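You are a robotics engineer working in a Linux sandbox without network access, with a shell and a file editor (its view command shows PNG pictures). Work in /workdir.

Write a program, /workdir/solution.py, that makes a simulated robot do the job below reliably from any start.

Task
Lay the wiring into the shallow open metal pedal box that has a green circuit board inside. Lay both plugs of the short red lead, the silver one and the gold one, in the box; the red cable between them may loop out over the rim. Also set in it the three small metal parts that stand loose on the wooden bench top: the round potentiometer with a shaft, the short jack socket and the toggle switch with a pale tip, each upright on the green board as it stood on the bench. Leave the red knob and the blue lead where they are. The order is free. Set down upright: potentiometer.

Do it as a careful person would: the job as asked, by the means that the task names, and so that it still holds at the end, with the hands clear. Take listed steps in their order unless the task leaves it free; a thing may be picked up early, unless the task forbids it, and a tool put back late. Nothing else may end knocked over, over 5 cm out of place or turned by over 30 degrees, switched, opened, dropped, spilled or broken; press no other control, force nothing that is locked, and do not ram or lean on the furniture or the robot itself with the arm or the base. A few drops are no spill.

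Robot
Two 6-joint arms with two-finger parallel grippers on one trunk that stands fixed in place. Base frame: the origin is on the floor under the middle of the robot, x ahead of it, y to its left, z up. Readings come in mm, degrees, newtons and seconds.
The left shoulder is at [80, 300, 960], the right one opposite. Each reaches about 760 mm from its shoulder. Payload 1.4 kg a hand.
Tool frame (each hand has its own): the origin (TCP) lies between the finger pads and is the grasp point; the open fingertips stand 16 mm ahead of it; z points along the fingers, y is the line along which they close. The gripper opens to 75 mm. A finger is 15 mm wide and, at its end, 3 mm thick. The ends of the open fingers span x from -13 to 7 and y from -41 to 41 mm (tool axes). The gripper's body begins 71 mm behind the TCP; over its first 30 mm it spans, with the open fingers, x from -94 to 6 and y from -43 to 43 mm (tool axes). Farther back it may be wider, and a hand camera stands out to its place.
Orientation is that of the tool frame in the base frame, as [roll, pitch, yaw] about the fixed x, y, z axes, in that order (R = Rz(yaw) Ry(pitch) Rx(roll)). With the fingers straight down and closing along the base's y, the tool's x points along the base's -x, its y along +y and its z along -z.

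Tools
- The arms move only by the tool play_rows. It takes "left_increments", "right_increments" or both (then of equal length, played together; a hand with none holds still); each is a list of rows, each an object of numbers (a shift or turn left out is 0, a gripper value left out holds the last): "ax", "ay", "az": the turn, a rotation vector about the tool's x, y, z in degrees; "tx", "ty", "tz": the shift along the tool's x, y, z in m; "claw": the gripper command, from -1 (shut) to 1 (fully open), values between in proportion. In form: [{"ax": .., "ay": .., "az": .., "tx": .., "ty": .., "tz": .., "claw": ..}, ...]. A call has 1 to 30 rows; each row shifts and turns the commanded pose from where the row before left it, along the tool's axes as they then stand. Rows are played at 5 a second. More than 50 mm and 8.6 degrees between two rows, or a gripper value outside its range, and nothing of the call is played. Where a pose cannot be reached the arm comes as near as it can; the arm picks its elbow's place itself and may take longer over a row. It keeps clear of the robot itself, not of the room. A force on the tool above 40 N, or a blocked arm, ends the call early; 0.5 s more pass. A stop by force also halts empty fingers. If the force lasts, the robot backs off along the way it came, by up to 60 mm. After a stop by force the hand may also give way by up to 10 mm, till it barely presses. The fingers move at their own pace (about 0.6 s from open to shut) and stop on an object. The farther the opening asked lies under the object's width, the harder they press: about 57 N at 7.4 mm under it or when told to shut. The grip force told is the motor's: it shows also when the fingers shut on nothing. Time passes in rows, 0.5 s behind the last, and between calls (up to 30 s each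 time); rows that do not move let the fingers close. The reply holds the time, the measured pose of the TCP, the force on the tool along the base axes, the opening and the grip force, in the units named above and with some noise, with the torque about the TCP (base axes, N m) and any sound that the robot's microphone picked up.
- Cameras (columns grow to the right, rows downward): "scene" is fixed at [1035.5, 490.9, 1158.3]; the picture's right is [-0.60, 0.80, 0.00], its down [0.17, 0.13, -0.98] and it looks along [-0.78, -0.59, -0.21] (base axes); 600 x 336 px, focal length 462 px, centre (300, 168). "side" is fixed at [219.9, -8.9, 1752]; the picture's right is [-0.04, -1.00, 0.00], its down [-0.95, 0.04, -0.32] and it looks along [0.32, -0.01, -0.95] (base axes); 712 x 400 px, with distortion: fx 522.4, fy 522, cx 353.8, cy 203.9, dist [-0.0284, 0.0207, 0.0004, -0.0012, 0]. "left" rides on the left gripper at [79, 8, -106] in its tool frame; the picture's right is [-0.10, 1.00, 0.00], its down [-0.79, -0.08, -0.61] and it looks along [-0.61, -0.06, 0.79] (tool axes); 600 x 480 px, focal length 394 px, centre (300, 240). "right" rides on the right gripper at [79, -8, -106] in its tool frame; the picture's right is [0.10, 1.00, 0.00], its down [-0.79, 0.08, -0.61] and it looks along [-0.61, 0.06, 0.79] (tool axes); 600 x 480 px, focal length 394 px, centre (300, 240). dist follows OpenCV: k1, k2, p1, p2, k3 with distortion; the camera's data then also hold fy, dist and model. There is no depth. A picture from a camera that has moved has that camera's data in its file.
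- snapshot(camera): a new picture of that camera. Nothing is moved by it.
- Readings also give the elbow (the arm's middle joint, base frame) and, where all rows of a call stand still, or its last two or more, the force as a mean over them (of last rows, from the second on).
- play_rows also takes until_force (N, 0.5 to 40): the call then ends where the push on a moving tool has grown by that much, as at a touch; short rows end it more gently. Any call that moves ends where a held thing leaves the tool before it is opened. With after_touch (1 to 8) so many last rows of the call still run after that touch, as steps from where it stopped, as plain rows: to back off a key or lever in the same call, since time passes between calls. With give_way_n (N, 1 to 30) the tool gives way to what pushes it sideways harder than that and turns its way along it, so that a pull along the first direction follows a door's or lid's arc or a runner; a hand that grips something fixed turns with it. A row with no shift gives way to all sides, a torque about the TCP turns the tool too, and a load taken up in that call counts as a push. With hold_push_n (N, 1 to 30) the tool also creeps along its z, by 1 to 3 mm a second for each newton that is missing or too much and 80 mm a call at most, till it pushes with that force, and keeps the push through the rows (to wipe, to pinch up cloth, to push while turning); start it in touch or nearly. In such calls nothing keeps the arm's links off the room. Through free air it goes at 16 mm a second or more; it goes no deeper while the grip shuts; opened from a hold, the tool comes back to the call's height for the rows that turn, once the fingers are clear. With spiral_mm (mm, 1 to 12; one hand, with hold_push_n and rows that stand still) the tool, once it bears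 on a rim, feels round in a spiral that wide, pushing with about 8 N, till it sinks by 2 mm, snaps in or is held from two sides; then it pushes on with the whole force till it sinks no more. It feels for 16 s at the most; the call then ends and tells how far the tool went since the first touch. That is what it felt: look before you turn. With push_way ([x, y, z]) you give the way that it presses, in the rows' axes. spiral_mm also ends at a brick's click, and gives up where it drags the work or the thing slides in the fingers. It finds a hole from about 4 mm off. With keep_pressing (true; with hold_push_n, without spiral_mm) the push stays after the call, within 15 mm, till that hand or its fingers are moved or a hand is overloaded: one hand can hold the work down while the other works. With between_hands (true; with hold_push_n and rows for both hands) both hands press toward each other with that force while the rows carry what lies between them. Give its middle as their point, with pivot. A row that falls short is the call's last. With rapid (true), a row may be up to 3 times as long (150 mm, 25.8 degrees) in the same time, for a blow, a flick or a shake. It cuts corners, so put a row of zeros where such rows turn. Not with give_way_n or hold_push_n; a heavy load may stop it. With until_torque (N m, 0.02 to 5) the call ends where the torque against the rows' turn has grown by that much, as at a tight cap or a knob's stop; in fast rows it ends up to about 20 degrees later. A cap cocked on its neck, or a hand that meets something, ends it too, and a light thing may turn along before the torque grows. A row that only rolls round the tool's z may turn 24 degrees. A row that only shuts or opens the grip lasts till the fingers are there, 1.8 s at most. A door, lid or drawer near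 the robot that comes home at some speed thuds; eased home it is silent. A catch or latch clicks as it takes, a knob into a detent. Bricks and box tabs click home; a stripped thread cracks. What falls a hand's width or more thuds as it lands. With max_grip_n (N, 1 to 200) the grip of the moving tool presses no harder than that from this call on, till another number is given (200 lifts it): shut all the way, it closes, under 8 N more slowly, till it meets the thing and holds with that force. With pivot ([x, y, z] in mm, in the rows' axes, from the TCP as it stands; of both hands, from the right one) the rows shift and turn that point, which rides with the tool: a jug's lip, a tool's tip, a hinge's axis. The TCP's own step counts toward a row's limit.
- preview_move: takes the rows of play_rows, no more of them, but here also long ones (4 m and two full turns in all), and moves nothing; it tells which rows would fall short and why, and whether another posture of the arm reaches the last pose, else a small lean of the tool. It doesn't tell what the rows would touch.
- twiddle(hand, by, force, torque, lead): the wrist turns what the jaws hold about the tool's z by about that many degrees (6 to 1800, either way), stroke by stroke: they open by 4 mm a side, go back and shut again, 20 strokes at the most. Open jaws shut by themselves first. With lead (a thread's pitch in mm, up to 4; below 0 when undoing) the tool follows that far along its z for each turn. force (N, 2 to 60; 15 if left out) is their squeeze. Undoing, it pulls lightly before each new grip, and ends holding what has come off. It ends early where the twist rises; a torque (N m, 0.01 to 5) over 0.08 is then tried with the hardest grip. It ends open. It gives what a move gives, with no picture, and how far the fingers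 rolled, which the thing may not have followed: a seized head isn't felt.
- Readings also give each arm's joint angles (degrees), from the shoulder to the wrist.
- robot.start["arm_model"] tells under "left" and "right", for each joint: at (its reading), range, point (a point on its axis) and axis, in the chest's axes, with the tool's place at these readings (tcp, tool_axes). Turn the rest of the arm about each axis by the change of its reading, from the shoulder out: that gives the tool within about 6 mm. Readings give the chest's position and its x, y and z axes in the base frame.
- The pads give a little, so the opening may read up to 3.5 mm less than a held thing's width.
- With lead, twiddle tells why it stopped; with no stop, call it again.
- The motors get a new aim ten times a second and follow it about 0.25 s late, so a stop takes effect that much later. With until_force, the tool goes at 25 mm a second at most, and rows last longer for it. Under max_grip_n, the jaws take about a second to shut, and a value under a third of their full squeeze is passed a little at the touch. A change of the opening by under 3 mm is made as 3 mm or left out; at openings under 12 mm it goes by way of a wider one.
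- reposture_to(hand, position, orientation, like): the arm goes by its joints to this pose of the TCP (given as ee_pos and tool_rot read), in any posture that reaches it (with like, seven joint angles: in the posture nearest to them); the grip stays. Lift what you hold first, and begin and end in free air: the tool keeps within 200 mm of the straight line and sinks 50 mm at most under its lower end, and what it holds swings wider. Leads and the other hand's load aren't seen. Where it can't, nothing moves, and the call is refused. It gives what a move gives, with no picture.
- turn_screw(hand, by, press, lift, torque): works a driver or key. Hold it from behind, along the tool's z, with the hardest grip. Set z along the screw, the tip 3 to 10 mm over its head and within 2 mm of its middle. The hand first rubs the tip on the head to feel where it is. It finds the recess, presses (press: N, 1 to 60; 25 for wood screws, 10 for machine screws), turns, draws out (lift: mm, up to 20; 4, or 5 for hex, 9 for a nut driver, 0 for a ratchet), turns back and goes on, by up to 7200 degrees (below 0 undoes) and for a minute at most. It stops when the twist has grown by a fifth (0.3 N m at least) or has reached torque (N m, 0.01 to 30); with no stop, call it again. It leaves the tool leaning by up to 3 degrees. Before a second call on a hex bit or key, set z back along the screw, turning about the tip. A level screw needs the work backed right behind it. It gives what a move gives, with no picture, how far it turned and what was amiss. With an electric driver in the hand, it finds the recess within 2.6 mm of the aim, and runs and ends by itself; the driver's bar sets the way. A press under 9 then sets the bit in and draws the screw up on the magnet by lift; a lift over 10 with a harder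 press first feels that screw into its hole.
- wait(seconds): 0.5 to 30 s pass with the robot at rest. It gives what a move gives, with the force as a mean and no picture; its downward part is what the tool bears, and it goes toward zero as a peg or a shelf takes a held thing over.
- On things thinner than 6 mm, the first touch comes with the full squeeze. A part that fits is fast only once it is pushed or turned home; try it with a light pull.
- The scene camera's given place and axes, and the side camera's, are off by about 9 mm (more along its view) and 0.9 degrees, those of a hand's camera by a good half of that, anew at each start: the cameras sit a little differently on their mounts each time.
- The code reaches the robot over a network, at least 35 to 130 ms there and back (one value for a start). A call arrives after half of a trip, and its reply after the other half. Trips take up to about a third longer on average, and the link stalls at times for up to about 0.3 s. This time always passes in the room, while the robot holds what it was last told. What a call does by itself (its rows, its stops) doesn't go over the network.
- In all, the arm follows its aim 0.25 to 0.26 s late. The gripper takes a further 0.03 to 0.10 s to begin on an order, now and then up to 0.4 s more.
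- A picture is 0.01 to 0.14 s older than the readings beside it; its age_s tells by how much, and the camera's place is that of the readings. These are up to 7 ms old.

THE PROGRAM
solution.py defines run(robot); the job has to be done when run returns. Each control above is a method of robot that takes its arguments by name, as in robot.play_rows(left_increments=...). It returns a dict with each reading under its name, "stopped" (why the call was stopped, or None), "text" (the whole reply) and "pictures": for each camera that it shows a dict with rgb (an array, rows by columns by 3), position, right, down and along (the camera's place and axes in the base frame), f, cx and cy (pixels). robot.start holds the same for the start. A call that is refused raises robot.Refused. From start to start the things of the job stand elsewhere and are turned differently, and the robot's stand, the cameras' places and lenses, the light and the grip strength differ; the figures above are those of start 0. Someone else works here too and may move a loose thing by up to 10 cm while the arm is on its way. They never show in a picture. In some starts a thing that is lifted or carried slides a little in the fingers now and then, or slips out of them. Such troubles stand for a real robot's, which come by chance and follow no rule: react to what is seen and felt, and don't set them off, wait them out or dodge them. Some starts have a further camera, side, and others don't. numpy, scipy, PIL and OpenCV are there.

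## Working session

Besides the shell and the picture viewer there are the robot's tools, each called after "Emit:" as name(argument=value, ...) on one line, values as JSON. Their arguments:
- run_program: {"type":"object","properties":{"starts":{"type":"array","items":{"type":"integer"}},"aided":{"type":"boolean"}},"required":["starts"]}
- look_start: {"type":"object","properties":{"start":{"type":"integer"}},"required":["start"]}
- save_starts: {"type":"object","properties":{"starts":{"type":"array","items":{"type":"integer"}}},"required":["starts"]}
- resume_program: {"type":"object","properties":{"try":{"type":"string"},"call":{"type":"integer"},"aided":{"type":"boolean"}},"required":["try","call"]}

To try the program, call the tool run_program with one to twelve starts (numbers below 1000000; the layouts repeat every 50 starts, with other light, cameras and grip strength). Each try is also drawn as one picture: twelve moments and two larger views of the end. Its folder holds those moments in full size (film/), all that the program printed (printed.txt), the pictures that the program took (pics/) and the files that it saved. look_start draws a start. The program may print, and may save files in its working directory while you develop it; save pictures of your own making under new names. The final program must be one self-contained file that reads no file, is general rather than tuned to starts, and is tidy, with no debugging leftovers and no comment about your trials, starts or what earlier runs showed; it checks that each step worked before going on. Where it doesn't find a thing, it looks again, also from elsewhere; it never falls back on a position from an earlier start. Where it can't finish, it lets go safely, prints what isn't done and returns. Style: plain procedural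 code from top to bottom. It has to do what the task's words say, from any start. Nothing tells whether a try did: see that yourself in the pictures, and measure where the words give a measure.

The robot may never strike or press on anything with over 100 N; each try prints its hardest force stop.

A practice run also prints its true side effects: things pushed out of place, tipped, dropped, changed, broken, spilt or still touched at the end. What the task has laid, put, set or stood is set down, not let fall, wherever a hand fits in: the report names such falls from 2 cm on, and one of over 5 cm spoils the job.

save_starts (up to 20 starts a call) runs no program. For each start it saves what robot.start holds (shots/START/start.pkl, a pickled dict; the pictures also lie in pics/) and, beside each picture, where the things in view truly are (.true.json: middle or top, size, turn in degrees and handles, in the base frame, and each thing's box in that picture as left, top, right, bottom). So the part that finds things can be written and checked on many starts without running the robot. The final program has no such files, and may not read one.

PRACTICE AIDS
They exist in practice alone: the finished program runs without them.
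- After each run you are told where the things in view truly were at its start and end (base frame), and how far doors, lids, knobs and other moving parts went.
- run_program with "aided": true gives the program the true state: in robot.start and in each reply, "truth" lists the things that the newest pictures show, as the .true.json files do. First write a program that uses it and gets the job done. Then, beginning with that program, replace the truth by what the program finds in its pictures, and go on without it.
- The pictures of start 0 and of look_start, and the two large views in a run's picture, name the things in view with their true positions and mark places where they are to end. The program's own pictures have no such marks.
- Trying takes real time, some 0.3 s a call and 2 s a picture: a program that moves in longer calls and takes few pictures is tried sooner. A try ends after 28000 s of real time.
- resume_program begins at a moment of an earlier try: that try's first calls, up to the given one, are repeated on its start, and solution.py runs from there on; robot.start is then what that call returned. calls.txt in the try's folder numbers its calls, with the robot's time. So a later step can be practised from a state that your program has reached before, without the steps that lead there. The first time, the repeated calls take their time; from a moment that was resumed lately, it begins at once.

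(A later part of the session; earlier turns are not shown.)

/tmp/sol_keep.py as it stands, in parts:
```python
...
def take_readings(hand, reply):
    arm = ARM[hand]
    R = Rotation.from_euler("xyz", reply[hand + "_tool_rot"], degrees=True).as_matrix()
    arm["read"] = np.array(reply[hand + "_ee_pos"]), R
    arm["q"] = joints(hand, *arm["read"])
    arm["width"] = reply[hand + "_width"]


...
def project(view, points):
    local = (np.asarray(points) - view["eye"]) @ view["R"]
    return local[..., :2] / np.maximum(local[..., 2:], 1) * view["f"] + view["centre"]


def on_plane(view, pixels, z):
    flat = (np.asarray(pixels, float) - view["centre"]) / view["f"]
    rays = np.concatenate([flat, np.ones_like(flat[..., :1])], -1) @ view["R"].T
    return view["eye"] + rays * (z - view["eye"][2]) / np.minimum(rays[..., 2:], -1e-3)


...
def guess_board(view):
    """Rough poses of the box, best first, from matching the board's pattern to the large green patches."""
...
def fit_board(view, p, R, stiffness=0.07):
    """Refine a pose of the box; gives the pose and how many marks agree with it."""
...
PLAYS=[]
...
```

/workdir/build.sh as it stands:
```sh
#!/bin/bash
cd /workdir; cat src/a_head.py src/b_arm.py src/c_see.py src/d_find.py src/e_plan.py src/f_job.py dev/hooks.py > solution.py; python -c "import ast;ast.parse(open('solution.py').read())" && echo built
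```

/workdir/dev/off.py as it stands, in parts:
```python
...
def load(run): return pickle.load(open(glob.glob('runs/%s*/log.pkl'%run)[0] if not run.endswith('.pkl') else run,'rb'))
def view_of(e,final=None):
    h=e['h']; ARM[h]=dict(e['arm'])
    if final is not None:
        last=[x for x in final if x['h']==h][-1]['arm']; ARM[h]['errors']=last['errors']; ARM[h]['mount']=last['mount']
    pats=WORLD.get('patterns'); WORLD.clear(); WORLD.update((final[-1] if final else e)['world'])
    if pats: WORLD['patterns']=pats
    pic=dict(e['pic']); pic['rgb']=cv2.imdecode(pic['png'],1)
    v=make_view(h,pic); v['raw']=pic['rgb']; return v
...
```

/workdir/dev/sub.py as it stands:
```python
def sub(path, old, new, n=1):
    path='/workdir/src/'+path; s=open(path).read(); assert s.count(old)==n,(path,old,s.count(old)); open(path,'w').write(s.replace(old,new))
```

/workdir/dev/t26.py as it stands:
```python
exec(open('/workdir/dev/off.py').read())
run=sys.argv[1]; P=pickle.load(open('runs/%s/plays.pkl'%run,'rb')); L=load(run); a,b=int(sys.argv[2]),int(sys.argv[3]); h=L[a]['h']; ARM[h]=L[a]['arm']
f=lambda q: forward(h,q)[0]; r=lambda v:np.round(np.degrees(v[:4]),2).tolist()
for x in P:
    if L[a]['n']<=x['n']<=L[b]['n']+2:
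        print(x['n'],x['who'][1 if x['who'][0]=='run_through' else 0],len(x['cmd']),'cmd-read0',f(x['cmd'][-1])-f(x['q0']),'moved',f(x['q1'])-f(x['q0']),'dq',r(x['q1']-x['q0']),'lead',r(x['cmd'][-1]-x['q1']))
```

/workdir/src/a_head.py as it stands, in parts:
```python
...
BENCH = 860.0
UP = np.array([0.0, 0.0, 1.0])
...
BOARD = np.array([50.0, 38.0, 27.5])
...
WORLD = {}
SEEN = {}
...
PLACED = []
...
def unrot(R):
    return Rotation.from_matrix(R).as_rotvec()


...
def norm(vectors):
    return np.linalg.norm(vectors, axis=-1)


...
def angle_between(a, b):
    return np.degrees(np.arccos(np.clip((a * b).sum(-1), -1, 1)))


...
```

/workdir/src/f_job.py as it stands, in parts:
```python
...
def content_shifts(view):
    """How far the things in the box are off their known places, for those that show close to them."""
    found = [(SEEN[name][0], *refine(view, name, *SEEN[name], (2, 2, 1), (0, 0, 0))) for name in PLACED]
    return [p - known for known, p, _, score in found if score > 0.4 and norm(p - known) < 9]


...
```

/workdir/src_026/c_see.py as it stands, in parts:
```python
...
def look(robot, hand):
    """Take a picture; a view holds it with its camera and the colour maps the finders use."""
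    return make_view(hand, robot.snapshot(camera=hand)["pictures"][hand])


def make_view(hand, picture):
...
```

View /workdir/m.png

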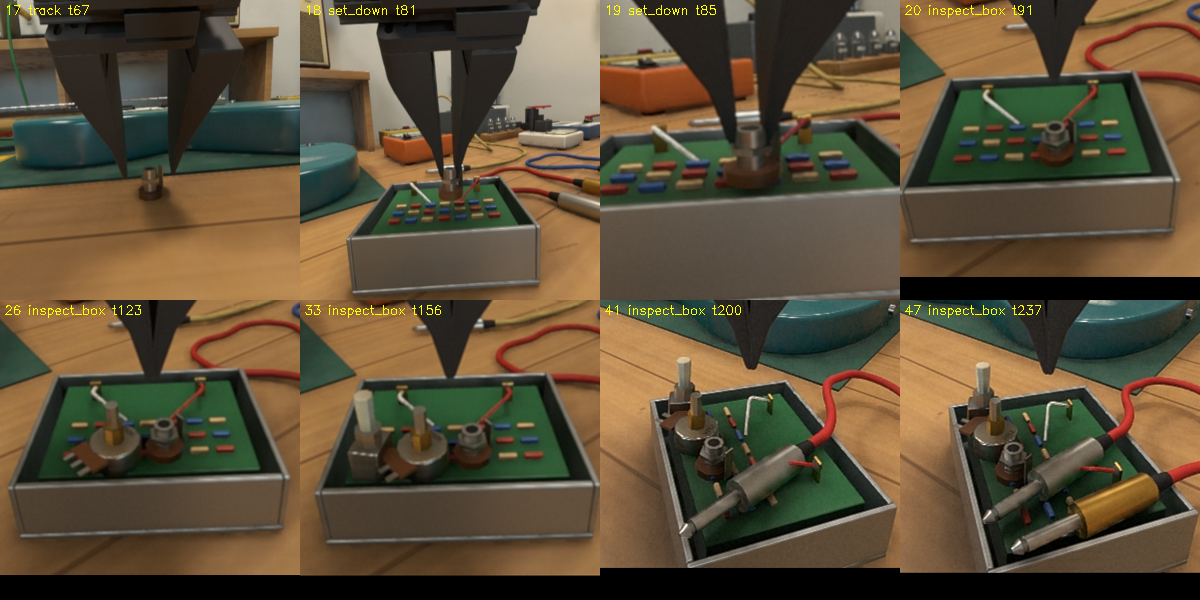

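```bash
cd /workdir && cat > dev/t41.py <<'E'
exec(open('/workdir/dev/off.py').read())
def note(*a): pass
L=load(sys.argv[1])
for i in map(int,sys.argv[2:]):
    e=L[i]; v=view_of(e); SEEN.clear(); SEEN.update(e['seen']); PLACED[:]=e['placed']; p0,R0=WORLD['box']
    print(i,e['tag'][2],'box',p0,'eye',v['eye'],'q',np.degrees(v['q']),'dist',round(norm(v['eye']-p0)),'shifts',content_shifts(v))
    for p,R in guess_board(v):
        p1,R1,c=fit_board(v,p,R); c1=p1+R1[:,2]*BOARD[2]
        print('    guess',p-p0,'fit',c,c1-p0-UP*BOARD[2],np.degrees(unrot(R1@R0.T)),'ray',on_plane(v,project(v,c1),BENCH+BOARD[2])-p0-UP*BOARD[2])
E
python dev/t41.py 028_start70 5 6 7 8 9 12 18 20 21 26 33; python dev/t26.py 028_start70 19 21
```

```text
5 <genexpr> box [577.5 -11.3 860. ] eye [ 366.9  126.2 1093.6] q [-31.   56.4  35.6  83.6  -0.   -0. ] dist 343 shifts []
    guess [-4.2 -6.7 25. ] fit 72 [  2.8 -11.9  17.1] [-3.  -3.2 -1.4] ray [ 22.1 -25.4   0. ]
    guess [-6.2 -6.7 25. ] fit 72 [  2.8 -11.9  17.1] [-3.  -3.2 -1.4] ray [ 22.1 -25.4   0. ]
    guess [-4.2 -4.7 25. ] fit 72 [  2.8 -11.9  17.1] [-3.  -3.2 -1.4] ray [ 22.1 -25.4   0. ]
    guess [-6.2 -8.7 25. ] fit 72 [  2.8 -11.9  17.1] [-3.  -3.2 -1.4] ray [ 22.1 -25.4   0. ]
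6 calibrate box [571.3  -2.5 860. ] eye [ 428.8   91.7 1027.1] q [-30.9  40.8  23.4  74.1  -1.8  -1.6] dist 239 shifts []
    guess [ 7.1 -2.5  0. ] fit 64 [3.1 0.2 2.2] [-0.3 -0.2 -0.1] ray [ 5.4 -1.3  0. ]
    guess [ 7.1 -0.5  0. ] fit 64 [3.1 0.2 2.2] [-0.3 -0.2 -0.1] ray [ 5.4 -1.3  0. ]
    guess [ 5.1 -2.5  0. ] fit 64 [3.1 0.2 2.2] [-0.3 -0.2 -0.1] ray [ 5.4 -1.3  0. ]
    guess [-17.9  13.8  25. ] fit 64 [3.1 0.2 2.2] [-0.3 -0.2 -0.1] ray [ 5.4 -1.3  0. ]
7 calibrate box [572.   -3.3 860. ] eye [ 381.1   25.1 1031.5] q [-36.6  45.6  29.6  73.2  14.2  24.8] dist 258 shifts []
    guess [0.2 1.9 0. ] fit 71 [-2.6  1.1 -0. ] [-0.   0.5 -0. ] ray [-2.6  1.1  0. ]
    guess [0.2 1.9 0. ] fit 71 [-2.6  1.1 -0. ] [-0.   0.5 -0. ] ray [-2.6  1.1  0. ]
    guess [-1.8 -0.1  0. ] fit 71 [-2.5  1.1 -0. ] [-0.   0.5 -0. ] ray [-2.6  1.1  0. ]
    guess [-30.5   4.8  25. ] fit 71 [-2.5  1.1 -0. ] [-0.   0.5 -0. ] ray [-2.6  1.1  0. ]
8 calibrate box [571.4  -2.5 860. ] eye [ 467.5  161.2 1037. ] q [-24.7  47.5  31.4  72.2 -18.4 -28.6] dist 262 shifts []
    guess [ 0.6 -1.1  0. ] fit 61 [-0.1  1.8  0.2] [ 0.2 -0.3  0.1] ray [0.  1.6 0. ]
    guess [0.6 0.9 0. ] fit 61 [-0.1  1.8  0.2] [ 0.2 -0.3  0. ] ray [0.  1.6 0. ]
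    guess [ 0.6 -1.1  0. ] fit 61 [-0.1  1.8  0.2] [ 0.2 -0.3  0.1] ray [0.  1.6 0. ]
    guess [-14.2  26.5  25. ] fit 61 [-0.1  1.8  0.2] [ 0.2 -0.3  0. ] ray [0.  1.6 0. ]
9 calibrate box [570.4  -1.3 860. ] eye [ 402.8  108.9 1053.7] q [-30.4  51.5  35.4  71.7  -2.6  -2.4] dist 279 shifts []
    guess [ 0.5 -2.3  0. ] fit 68 [-0.9 -0.6  0.1] [-0.1  0.  -0.1] ray [-0.9 -0.6  0. ]
    guess [ 0.5 -0.3  0. ] fit 68 [-0.9 -0.6  0.1] [-0.1  0.  -0.1] ray [-0.9 -0.6  0. ]
    guess [ 0.5 -2.3  0. ] fit 68 [-0.9 -0.6  0.1] [-0.1  0.  -0.1] ray [-0.9 -0.6  0. ]
    guess [-23.6  13.7  25. ] fit 68 [-0.9 -0.6  0.1] [-0.1  0.  -0.1] ray [-0.9 -0.6  0. ]
12 locate box [570.3  -2.2 860. ] eye [ 406.9  187.4 1058.2] q [-19.   48.6  32.5  84.3  -2.3  -1.7] dist 319 shifts []
    guess [ 0.1 -0.8  0. ] fit 74 [-0.7  1.9 -0.3] [ 0.4 -0.2  0.2] ray [-1.   2.2  0. ]
    guess [0.1 1.2 0. ] fit 74 [-0.7  1.9 -0.3] [ 0.4 -0.2  0.2] ray [-1.   2.2  0. ]
    guess [ 0.1 -0.8  0. ] fit 74 [-0.7  1.9 -0.3] [ 0.4 -0.2  0.2] ray [-1.   2.2  0. ]
    guess [-22.7  24.8  25. ] fit 74 [-0.7  1.9 -0.3] [ 0.4 -0.2  0.2] ray [-1.   2.2  0. ]
18 put_in box [569.6  -0.3 860. ] eye [431.2  83.2 950.7] q [-31.1  54.3  62.7  33.8  -2.5  -1.6] dist 185 shifts []
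    guess [ 2.8 -4.8  0. ] fit 58 [-2.  -2.2  1.1] [-0.2 -0.2 -0.3] ray [ 0.5 -3.7  0. ]
    guess [ 2.8 -4.8  0. ] fit 58 [-2.  -2.2  1.1] [-0.2 -0.2 -0.3] ray [ 0.5 -3.7  0. ]
    guess [ 0.8 -4.8  0. ] fit 58 [-2.  -2.2  1.1] [-0.2 -0.2 -0.3] ray [ 0.5 -3.7  0. ]
    guess [-1.2 -2.8  0. ] fit 58 [-2.  -2.2  1.1] [-0.2 -0.2 -0.3] ray [ 0.4 -3.7  0. ]
20 inspect_box box [567.7  -2.5 860. ] eye [ 426.7   87.9 1024.2] q [-31.   41.2  24.3  73.1  -2.4  -1.9] dist 234 shifts []
    guess [-3.6  6.6 25. ] fit 55 [ 9.7 -1.1 12.9] [-1.1 -1.5  0.3] ray [ 25.4 -10.7   0. ]
    guess [-1.6  6.6 25. ] fit 55 [ 9.7 -1.1 12.9] [-1.  -1.5  0.3] ray [ 25.4 -10.7   0. ]
    guess [-5.6  4.6 25. ] fit 55 [ 9.7 -1.1 12.9] [-1.1 -1.5  0.3] ray [ 25.4 -10.7   0. ]
    guess [-3.6  8.6 25. ] fit 55 [ 9.7 -1.1 12.9] [-1.1 -1.5  0.3] ray [ 25.4 -10.7   0. ]
21 locate box [577.3  -3.6 860. ] eye [ 404.7  186.5 1057.3] q [-19.3  49.3  33.9  83.7  -2.5  -1.9] dist 324 shifts []
    guess [-4.2  5.   0. ] fit 65 [-6.1  5.8 -0.5] [ 0.3 -0.3  0.2] ray [-6.6  6.3  0. ]
    guess [-4.2  5.   0. ] fit 65 [-6.1  5.8 -0.5] [ 0.3 -0.3  0.2] ray [-6.6  6.3  0. ]
    guess [-6.2  5.   0. ] fit 65 [-6.1  5.8 -0.5] [ 0.3 -0.3  0.2] ray [-6.6  6.3  0. ]
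    guess [-30.1  28.   25. ] fit 65 [-6.1  5.8 -0.5] [ 0.3 -0.3  0.2] ray [-6.6  6.3  0. ]
26 inspect_box box [568.1  -1.9 860. ] eye [ 427.6   88.5 1024.3] q [-30.8  41.2  24.2  73.   -2.3  -1.8] dist 234 shifts [array([ 5. , -3.1,  3.8])]
    guess [-3.9  1.6 25. ] fit 46 [ 8.6 -5.6 13.6] [-1.  -1.7 -0.1] ray [ 25.1 -16.2   0. ]
    guess [-2.1  3.3 25. ] fit 46 [ 8.6 -5.6 13.6] [-1.  -1.7 -0.1] ray [ 25.1 -16.2   0. ]
    guess [-3.9  3.6 25. ] fit 46 [ 8.6 -5.6 13.6] [-1.  -1.7 -0.1] ray [ 25.1 -16.2   0. ]
    guess [-4.1  3.3 25. ] fit 46 [ 8.6 -5.6 13.6] [-1.  -1.7 -0.1] ray [ 25.1 -16.2   0. ]
33 inspect_box box [570.7   0.6 860. ] eye [ 431.1   90.2 1022.3] q [-30.4  40.6  23.6  72.9  -2.4  -1.8] dist 232 shifts [array([-2.4, -2.2,  1.3]), array([-2.2, -3.5,  0.6])]
    guess [-7.2  1.7 25. ] fit 38 [ 5.8 -8.  10.8] [-0.5 -1.3 -0.6] ray [ 18.5 -16.6   0. ]
    guess [-7.   2.2 25. ] fit 38 [ 5.8 -8.  10.8] [-0.5 -1.3 -0.6] ray [ 18.5 -16.5   0. ]
    guess [-9.   4.2 25. ] fit 38 [ 5.7 -7.9 10.9] [-0.6 -1.3 -0.6] ray [ 18.5 -16.5   0. ]
    guess [-9.2  3.7 25. ] fit 38 [ 5.7 -7.9 10.9] [-0.5 -1.3 -0.6] ray [ 18.5 -16.5   0. ]
54 set_fingers 4 cmd-read0 [-0.3 -0.1 -5. ] moved [ 0.1  0.4 -0.1] dq [0.06, -0.04, -0.11, 0.17] lead [-0.09, -0.56, -0.07, -0.0]
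55 glide 9 cmd-read0 [ 0.3 -1.  40.7] moved [ 0.4 -0.4 30.8] dq [-0.04, 3.27, 0.1, -0.04] lead [-0.04, 0.93, -0.17, 0.09]
56 travel 6 cmd-read0 [-6.1  9.9 22.1] moved [-7.7  8.4 24.6] dq [0.34, -17.01, -43.41, 43.73] lead [0.25, -0.54, -0.5, 0.24]
58 travel 7 cmd-read0 [-23.4 128.9   8.8] moved [-22.3 127.1   2. ] dq [11.66, 8.12, 10.03, 10.8] lead [0.19, 1.28, 0.75, -0.31]
60 travel 7 cmd-read0 [ 34.7  -7.5 -38.7] moved [ 34.3  -8.5 -44.1] dq [0.43, 14.76, 41.79, -49.43] lead [0.04, 1.15, 1.19, -1.41]
```

```bash
cd /workdir && cat > dev/t42.py <<'E'
exec(open('/workdir/dev/off.py').read())
def note(*a): pass
for d in sys.argv[1:]:
  L=load(d); P={x['n']:x for x in pickle.load(open('runs/%s/plays.pkl'%d,'rb'))}
  for i,e in enumerate(L):
    if e['tag'][1]!='look_at' or i<5: continue
    v=view_of(e); p0,R0=WORLD['box']; x=P[e['n']-1]
    if e['tag'][2]=='find' or (e['tag'][2]=='locate'): continue
    f=None
    for p,R in guess_board(v)[:2]:
        p1,R1,c=fit_board(v,p,R)
        if c>33: f=(c,round((p1+R1[:,2]*BOARD[2])[2]-887.5,1),np.degrees(unrot(R1@R0.T))[:2]); break
    print(d[4:],i,e['tag'][2][:7],'age %.2f'%e['pic'].get('age_s',-1),'rows',len(x['cmd']),'dq',np.round(np.degrees(x['q1']-x['q0'])[:4]),'since',np.round(np.degrees(v['q']-x['q1'])[:4],2).tolist(),'bend %.0f'%np.degrees(v['q'][2]),f)
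E
python dev/t42.py 028_start70 028_start166; sed -n 55,59p runs/028_start70/calls.txt
```

```text
start70 5 <genexp age 0.12 rows 17 dq [-47. -50. -60.   9.] since [-0.14, 0.23, 0.27, -0.14] bend 36 (72, np.float64(17.1), array([-3. , -3.2]))
start70 6 calibra age 0.10 rows 6 dq [  0. -16. -13.  -9.] since [-0.01, 0.41, 0.68, -0.36] bend 23 (64, np.float64(2.2), array([-0.3, -0.2]))
start70 7 calibra age 0.10 rows 8 dq [-6.  5.  7. -1.] since [-0.04, 0.05, 0.05, -0.08] bend 30 (71, np.float64(-0.0), array([-0. ,  0.5]))
start70 8 calibra age 0.09 rows 14 dq [12.  1.  1. -1.] since [-0.12, 0.66, 1.02, -0.45] bend 31 (61, np.float64(0.2), array([ 0.2, -0.3]))
start70 9 calibra age 0.10 rows 8 dq [-6.  4.  5. -1.] since [-0.11, 0.22, 0.39, -0.22] bend 35 (68, np.float64(0.1), array([-0.1,  0. ]))
start70 20 inspect age 0.11 rows 6 dq [  0. -17. -43.  44.] since [-0.05, 0.24, 0.66, 0.1] bend 24 (55, np.float64(12.9), array([-1.1, -1.5]))
start70 26 inspect age 0.10 rows 4 dq [ -2. -12. -30.  29.] since [-0.08, 0.18, 0.39, 0.12] bend 24 (46, np.float64(13.6), array([-1. , -1.7]))
start70 33 inspect age 0.09 rows 6 dq [ -3. -17. -42.  41.] since [-0.07, 0.33, 0.99, -0.28] bend 24 (38, np.float64(10.8), array([-0.5, -1.3]))
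start70 41 inspect age 0.09 rows 13 dq [ -0. -17. -47.  46.] since [-0.08, 0.33, 0.68, -0.31] bend 22 (34, np.float64(2.3), array([-0.2,  0.6]))
start70 47 inspect age 0.10 rows 17 dq [ -5. -12. -37.  31.] since [-0.07, 0.0, 0.45, -0.12] bend 22 None
start166 5 <genexp age 0.11 rows 19 dq [-51. -51. -59.   4.] since [-0.02, -0.48, -0.88, 0.4] bend 36 (68, np.float64(4.8), array([ 0.3, -2.3]))
start166 6 calibra age 0.11 rows 6 dq [ -2. -14. -12. -11.] since [0.06, -0.52, -0.82, 0.37] bend 23 (70, np.float64(0.9), array([0.5, 0. ]))
start166 7 calibra age 0.11 rows 8 dq [-7.  3. 10. -7.] since [-0.02, -0.19, -0.2, -0.0] bend 34 (73, np.float64(2.6), array([ 0.1, -0.4]))
start166 8 calibra age 0.13 rows 14 dq [16. -0. -2.  1.] since [-0.03, -0.49, -0.88, 0.37] bend 32 (59, np.float64(1.8), array([-0.2, -0. ]))
start166 9 calibra age 0.11 rows 8 dq [-8. -0. -5.  7.] since [0.03, -0.46, -0.78, 0.28] bend 27 (73, np.float64(0.7), array([ 0.3, -0.1]))
start166 19 inspect age 0.12 rows 5 dq [  3.  -6. -25.  31.] since [-0.03, -0.28, -0.47, 0.17] bend 21 (59, np.float64(0.8), array([0.2, 0. ]))
start166 25 inspect age 0.09 rows 5 dq [ -2.  -4. -22.  33.] since [0.01, -0.73, -1.43, 0.73] bend 22 (61, np.float64(0.6), array([0.3, 0. ]))
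start166 31 inspect age 0.11 rows 5 dq [  1.  -5. -21.  29.] since [0.01, -0.41, -0.7, 0.27] bend 24 (43, np.float64(0.6), array([ 0.2, -0. ]))
start166 40 inspect age 0.11 rows 9 dq [  7.  -4. -25.  42.] since [0.01, -0.0, -0.07, 0.1] bend 35 (49, np.float64(0.7), array([-0.1,  0. ]))
start166 48 inspect age 0.12 rows 9 dq [  0.   2. -11.  21.] since [0.07, 0.04, -0.25, 0.03] bend 34 None
55 88.9 s play_rows
56 90.7 s play_rows
57 90.8 s snapshot
58 93.4 s play_rows
59 93.5 s snapshot
```

```bash
cd /workdir && cat > solution.py <<'E'
import cv2, numpy as np
def run(robot):
    last=None
    print(robot.start['left_joint angles'])
    for k in range(6):
        r=robot.snapshot(camera='left'); p=r['pictures']['left']; g=cv2.cvtColor(p['rgb'],cv2.COLOR_RGB2GRAY).astype(np.float32)[:220]
        print(r.get('t'),p.get('age_s'),np.round(p['position'],1),np.round(p['along'],4),None if last is None else np.round(cv2.phaseCorrelate(last,g)[0],2))
        last=g
        if k>2: robot.wait(seconds=0.5)
E
```

```text
(no output)
```

Emit:
resume_program(try="028_start70", call=56)

```text
start 70: the program ran to its end; ended at 94 s after 9 calls; force stops 0; side effects: none; picture: runs/031_start70/film.png
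truly, at the start (base frame, mm): red lead silver plug middle [513.0, -135.0, 867.0], turned -90.0 degrees; open pedal chassis middle [577.0, -4.0, 880.0], turned 55.0 degrees; red lead gold plug middle [513.0, -195.0, 867.0], turned 90.0 degrees; potentiometer middle [551.0, 128.0, 875.0], turned -162.0 degrees; spare jack middle [675.0, 302.0, 868.0], turned -149.0 degrees; spare toggle middle [659.0, 148.0, 880.0], turned -39.0 degrees; spare knob middle [520.0, 280.0, 867.0], turned 90.0 degrees; blue lead silver plug middle [513.0, -275.0, 867.0], turned -90.0 degrees; blue lead gold plug middle [513.0, -335.0, 867.0], turned 90.0 degrees; rechargeable battery middle [550.0, -455.0, 889.0], turned -90.0 degrees; blue lead middle [625.0, -299.0, 864.0]; rechargeable battery middle [550.0, -485.0, 889.0], turned -90.0 degrees; battery holder middle [550.0, -500.0, 871.0], turned -90.0 degrees; rechargeable battery middle [550.0, -515.0, 889.0], turned -90.0 degrees; red lead middle [625.0, -159.0, 864.0]; rechargeable battery middle [550.0, -545.0, 889.0], turned -90.0 degrees
truly, at the end (base frame, mm): red lead silver plug middle [513.0, -135.0, 867.0], turned -90.0 degrees; open pedal chassis middle [577.0, -4.0, 880.0], turned 55.0 degrees; red lead gold plug middle [513.0, -195.0, 867.0], turned 90.0 degrees; potentiometer middle [551.0, 128.0, 875.0], turned -162.0 degrees; spare jack middle [553.0, 3.0, 896.0], turned 179.0 degrees; spare toggle middle [659.0, 148.0, 880.0], turned -39.0 degrees; red lead middle [625.0, -159.0, 864.0]; guitar lead silver plug middle [731.0, -107.0, 867.0], turned 151.0 degrees; blue lead gold plug middle [513.0, -335.0, 867.0], turned 90.0 degrees; blue lead silver plug middle [513.0, -275.0, 867.0], turned -90.0 degrees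; rechargeable battery middle [550.0, -455.0, 889.0], turned -90.0 degrees; spare knob middle [520.0, 280.0, 867.0], turned 90.0 degrees; rechargeable battery middle [550.0, -485.0, 889.0], turned -90.0 degrees; rechargeable battery middle [550.0, -515.0, 889.0], turned -90.0 degrees; battery holder middle [550.0, -500.0, 871.0], turned -90.0 degrees; rechargeable battery middle [550.0, -545.0, 889.0], turned -90.0 degrees
truly, parts that move: tuner power switch turns from -12 (shut) to 12 (open) degrees: -12 at the start, -12 to -12 on the way, -12 at the end; guitar sixth string slides from 0 (shut) to 3 (open) mm: -0 at the start, -0 to -0 on the way, -0 at the end; guitar fifth string slides from 0 (shut) to 3 (open) mm: -0 at the start, -0 to -0 on the way, -0 at the end
[30.9, 49.1, 0.0, 37.3, 59.3, 87.6, -1.8]
None 0.111 [ 436.    86.9 1026.6] [ 0.7513 -0.5797 -0.3155] None
None 0.111 [ 435.5   87.1 1026.2] [ 0.7506 -0.5789 -0.3186] [0.27 3.8 ]
None 0.101 [ 435.9   86.8 1027.4] [ 0.7515 -0.5799 -0.3144] [-0.33 -4.04]
None 0.115 [ 436.    86.8 1027.7] [ 0.7523 -0.5802 -0.3123] [-0.62 -6.84]
None 0.108 [ 436.7   86.2 1029. ] [ 0.7541 -0.5812 -0.3059] [ -0.35 -23.25]
None 0.09 [ 436.8   86.3 1029. ] [ 0.7542 -0.5812 -0.3057] [-0.11  0.43]
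```

```bash
cd /workdir && cat > /tmp/ed6.py <<'E'
exec(open('/workdir/dev/sub.py').read())
sub('c_see.py','''    """Take a picture; a view holds it with its camera and the colour maps the finders use."""
''','''    """Take a picture once the hand is at rest; a view holds it with its camera and the maps the finders use."""
    take_readings(hand, robot.wait(seconds=1))
''')
E
python /tmp/ed6.py; ./build.sh; cat > dev/wobble.py <<'E'

# ---- dev: picture shift while the hand comes to rest
def look(robot,hand):
    pics=[]
    for k in range(3):
        pics.append(robot.r.snapshot(camera=hand)['pictures'][hand]); r=robot.wait(seconds=0.5)
    take_readings(hand,r)
    pics.append(robot.snapshot(camera=hand)['pictures'][hand])
    g=[cv2.cvtColor(p['rgb'],cv2.COLOR_RGB2GRAY).astype(np.float32)[:200] for p in pics]
    w=cv2.createHanningWindow(g[0].shape[::-1],cv2.CV_32F)
    x=PLAYS[-1]
    note('wobble',sys._getframe(1).f_code.co_name,sys._getframe(2).f_code.co_name,len(x['cmd']),np.round(np.degrees(x['q1']-x['q0'])),*[np.array(cv2.phaseCorrelate(a.copy(),b.copy(),w)[0]) for a,b in zip(g,g[1:])],round(angle_between(np.array(pics[0]['along']),np.array(pics[-1]['along']))*6.9,1))
    return make_view(hand,pics[-1])
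E
cat dev/wobble.py >> solution.py
```

```text
built
```

Emit:
run_program(starts=[70,129,71], aided=true)

```text
start 70: the program ran to its end; ended at 481 s after 523 calls; force stops 0; side effects: none; picture: runs/032_start70/film.png
truly, at the start (base frame, mm): red lead silver plug middle [513.0, -135.0, 867.0], turned -90.0 degrees; open pedal chassis middle [577.0, -4.0, 880.0], turned 55.0 degrees; red lead gold plug middle [513.0, -195.0, 867.0], turned 90.0 degrees; potentiometer middle [551.0, 128.0, 875.0], turned -162.0 degrees; spare jack middle [675.0, 302.0, 868.0], turned -149.0 degrees; spare toggle middle [659.0, 148.0, 880.0], turned -39.0 degrees; spare knob middle [520.0, 280.0, 867.0], turned 90.0 degrees; blue lead silver plug middle [513.0, -275.0, 867.0], turned -90.0 degrees; blue lead gold plug middle [513.0, -335.0, 867.0], turned 90.0 degrees; rechargeable battery middle [550.0, -455.0, 889.0], turned -90.0 degrees; blue lead middle [625.0, -299.0, 864.0]; rechargeable battery middle [550.0, -485.0, 889.0], turned -90.0 degrees; battery holder middle [550.0, -500.0, 871.0], turned -90.0 degrees; rechargeable battery middle [550.0, -515.0, 889.0], turned -90.0 degrees; red lead middle [625.0, -159.0, 864.0]; rechargeable battery middle [550.0, -545.0, 889.0], turned -90.0 degrees
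truly, at the end (base frame, mm): red lead silver plug middle [578.0, 12.0, 895.0], turned 128.0 degrees; open pedal chassis middle [577.0, -4.0, 880.0], turned 55.0 degrees; red lead gold plug middle [583.0, -21.0, 896.0], turned 111.0 degrees; potentiometer middle [552.0, 11.0, 903.0], turned -174.0 degrees; spare jack middle [574.0, 38.0, 896.0], turned -177.0 degrees; spare toggle middle [532.0, -19.0, 908.0], turned -57.0 degrees; blue lead gold plug middle [513.0, -335.0, 867.0], turned 90.0 degrees; spare knob middle [520.0, 280.0, 867.0], turned 90.0 degrees; blue lead silver plug middle [513.0, -275.0, 867.0], turned -90.0 degrees; rechargeable battery middle [550.0, -455.0, 889.0], turned -90.0 degrees; rechargeable battery middle [550.0, -485.0, 889.0], turned -90.0 degrees; rechargeable battery middle [550.0, -515.0, 889.0], turned -90.0 degrees; battery holder middle [550.0, -500.0, 871.0], turned -90.0 degrees; rechargeable battery middle [550.0, -545.0, 889.0], turned -90.0 degrees; blue lead middle [625.0, -299.0, 864.0]; guitar pickup middle [540.0, -670.0, 869.0], turned -100.0 degrees
truly, parts that move: tuner power switch turns from -12 (shut) to 12 (open) degrees: -12 at the start, -12 to -12 on the way, -12 at the end; guitar sixth string slides from 0 (shut) to 3 (open) mm: -0 at the start, -0 to -0 on the way, -0 at the end; guitar fifth string slides from 0 (shut) to 3 (open) mm: -0 at the start, -0 to -0 on the way, -0 at the end; guitar volume knob turns from 0 (shut) to 300 (open) degrees: 300 at the start, 300 to 300 on the way, 300 at the end
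Trouble: the fingers do not get down to the gold plug
The jack is in the box.
The potentiometer is in the box.
The toggle is in the box.
The silver plug is in the box.
The gold plug is in the box.

start 129: the program ran to its end; ended at 445 s after 468 calls; force stops 0; side effects: none; picture: runs/032_start129/film.png
truly, at the start (base frame, mm): red lead silver plug middle [463.0, -135.0, 867.0], turned -90.0 degrees; open pedal chassis middle [538.0, -10.0, 880.0], turned -26.0 degrees; red lead gold plug middle [463.0, -195.0, 867.0], turned 90.0 degrees; potentiometer middle [536.0, 121.0, 875.0], turned -87.0 degrees; spare jack middle [466.0, 208.0, 868.0], turned -123.0 degrees; spare toggle middle [579.0, 207.0, 880.0], turned -161.0 degrees; spare knob middle [470.0, 280.0, 867.0], turned 90.0 degrees; blue lead silver plug middle [463.0, -275.0, 867.0], turned -90.0 degrees; blue lead gold plug middle [463.0, -335.0, 867.0], turned 90.0 degrees; blue lead middle [575.0, -299.0, 864.0]; rechargeable battery middle [500.0, -455.0, 889.0], turned -90.0 degrees; rechargeable battery middle [500.0, -485.0, 889.0], turned -90.0 degrees; battery holder middle [500.0, -500.0, 871.0], turned -90.0 degrees; red lead middle [575.0, -159.0, 864.0]; rechargeable battery middle [500.0, -515.0, 889.0], turned -90.0 degrees; rechargeable battery middle [500.0, -545.0, 889.0], turned -90.0 degrees
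truly, at the end (base frame, mm): red lead silver plug middle [535.0, 3.0, 897.0], turned 115.0 degrees; open pedal chassis middle [538.0, -9.0, 880.0], turned -26.0 degrees; red lead gold plug middle [548.0, -24.0, 896.0], turned 113.0 degrees; potentiometer middle [507.0, 3.0, 903.0], turned -100.0 degrees; spare jack middle [535.0, 22.0, 896.0], turned -146.0 degrees; spare toggle middle [512.0, 33.0, 908.0], turned 173.0 degrees; blue lead gold plug middle [463.0, -335.0, 867.0], turned 90.0 degrees; spare knob middle [470.0, 280.0, 867.0], turned 90.0 degrees; blue lead silver plug middle [463.0, -275.0, 867.0], turned -90.0 degrees; rechargeable battery middle [500.0, -455.0, 889.0], turned -90.0 degrees; rechargeable battery middle [500.0, -485.0, 889.0], turned -90.0 degrees; rechargeable battery middle [500.0, -515.0, 889.0], turned -90.0 degrees; battery holder middle [500.0, -500.0, 871.0], turned -90.0 degrees; rechargeable battery middle [500.0, -545.0, 889.0], turned -90.0 degrees; blue lead middle [575.0, -299.0, 864.0]; guitar pickup middle [490.0, -670.0, 869.0], turned -100.0 degrees
truly, parts that move: tuner power switch turns from -12 (shut) to 12 (open) degrees: -12 at the start, -12 to -12 on the way, -12 at the end
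The jack is in the box.
The potentiometer is in the box.
The toggle is in the box.
The silver plug is in the box.
The gold plug is in the box.

start 71: the program ran to its end; ended at 423 s after 457 calls; force stops 0; side effects: none; picture: runs/032_start71/film.png
truly, at the start (base frame, mm): red lead silver plug middle [463.0, -185.0, 867.0], turned -90.0 degrees; open pedal chassis middle [583.0, -31.0, 880.0], turned 70.0 degrees; red lead gold plug middle [463.0, -245.0, 867.0], turned 90.0 degrees; potentiometer middle [433.0, -16.0, 875.0], turned -173.0 degrees; spare jack middle [620.0, 188.0, 868.0], turned -60.0 degrees; spare toggle middle [467.0, 174.0, 880.0], turned 117.0 degrees; blue lead silver plug middle [463.0, -325.0, 867.0], turned -90.0 degrees; spare knob middle [470.0, 230.0, 867.0], turned 90.0 degrees; blue lead gold plug middle [463.0, -385.0, 867.0], turned 90.0 degrees; blue lead middle [575.0, -349.0, 864.0]; red lead middle [575.0, -209.0, 864.0]; rechargeable battery middle [500.0, -505.0, 889.0], turned -90.0 degrees; rechargeable battery middle [500.0, -535.0, 889.0], turned -90.0 degrees; battery holder middle [500.0, -550.0, 871.0], turned -90.0 degrees; rechargeable battery middle [500.0, -565.0, 889.0], turned -90.0 degrees; guitar lead silver plug middle [681.0, -157.0, 867.0], turned 151.0 degrees
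truly, at the end (base frame, mm): red lead silver plug middle [574.0, -20.0, 896.0], turned 79.0 degrees; open pedal chassis middle [585.0, -30.0, 880.0], turned 70.0 degrees; red lead gold plug middle [573.0, -41.0, 896.0], turned 62.0 degrees; potentiometer middle [573.0, 18.0, 903.0], turned 171.0 degrees; spare jack middle [563.0, -3.0, 896.0], turned -74.0 degrees; spare toggle middle [602.0, 2.0, 908.0], turned 105.0 degrees; blue lead gold plug middle [463.0, -385.0, 867.0], turned 90.0 degrees; blue lead silver plug middle [463.0, -325.0, 867.0], turned -90.0 degrees; spare knob middle [470.0, 230.0, 867.0], turned 90.0 degrees; rechargeable battery middle [500.0, -505.0, 889.0], turned -90.0 degrees; rechargeable battery middle [500.0, -535.0, 889.0], turned -90.0 degrees; battery holder middle [500.0, -550.0, 871.0], turned -90.0 degrees; rechargeable battery middle [500.0, -565.0, 889.0], turned -90.0 degrees; blue lead middle [575.0, -349.0, 864.0]; rechargeable battery middle [500.0, -595.0, 889.0], turned -90.0 degrees; guitar pickup middle [490.0, -720.0, 869.0], turned -100.0 degrees
truly, parts that move: tuner power switch turns from -12 (shut) to 12 (open) degrees: -12 at the start, -12 to -12 on the way, -12 at the end; guitar volume knob turns from 0 (shut) to 300 (open) degrees: 300 at the start, 300 to 300 on the way, 300 at the end; guitar tone knob turns from 0 (shut) to 300 (open) degrees: 300 at the start, 300 to 300 on the way, 300 at the end
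The jack is in the box.
The potentiometer is in the box.
The toggle is in the box.
The silver plug is in the box.
The gold plug is in the box.
```

```bash
cd /workdir && ls && ls runs | tail -20 && cat build.sh final.sh && wc -l src/*.py
```

```text
build.sh
dev
final.sh
keep_v1.py
m.png
m1.png
m2.png
m3.png
pics
runs
shots
solution.py
src
src_023
src_026
start0
summ.py
026_start65
026_start66
027_start109
027_start110
027_start115
027_start116
027_start225
027_start79
028_start129
028_start166
028_start67
028_start68
028_start70
028_start71
029_start71
030_start71
031_start70
032_start129
032_start70
032_start71
#!/bin/bash
cd /workdir; cat src/a_head.py src/b_arm.py src/c_see.py src/d_find.py src/e_plan.py src/f_job.py dev/hooks.py > solution.py; python -c "import ast;ast.parse(open('solution.py').read())" && echo built
#!/bin/bash
cd /workdir; python - <<'P'
import re,ast
text=''.join(open('src/%s.py'%n).read() for n in ('a_head','b_arm','c_see','d_find','e_plan','f_job'))
lines=[l for l in text.split('\n') if not l.lstrip().startswith('note(') and not l.endswith('# dev')]
text=re.sub(r'\n{4,}','\n\n\n','\n'.join(lines)).rstrip()+'\n'
ast.parse(text); assert 'note(' not in text and 'err(' not in text
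open('solution.py','w').write(text); print('final',len(text.split('\n')),'lines, longest',max(map(len,text.split('\n'))))
P
  123 src/a_head.py
  221 src/b_arm.py
  286 src/c_see.py
  144 src/d_find.py
  206 src/e_plan.py
  324 src/f_job.py
 1304 total
```

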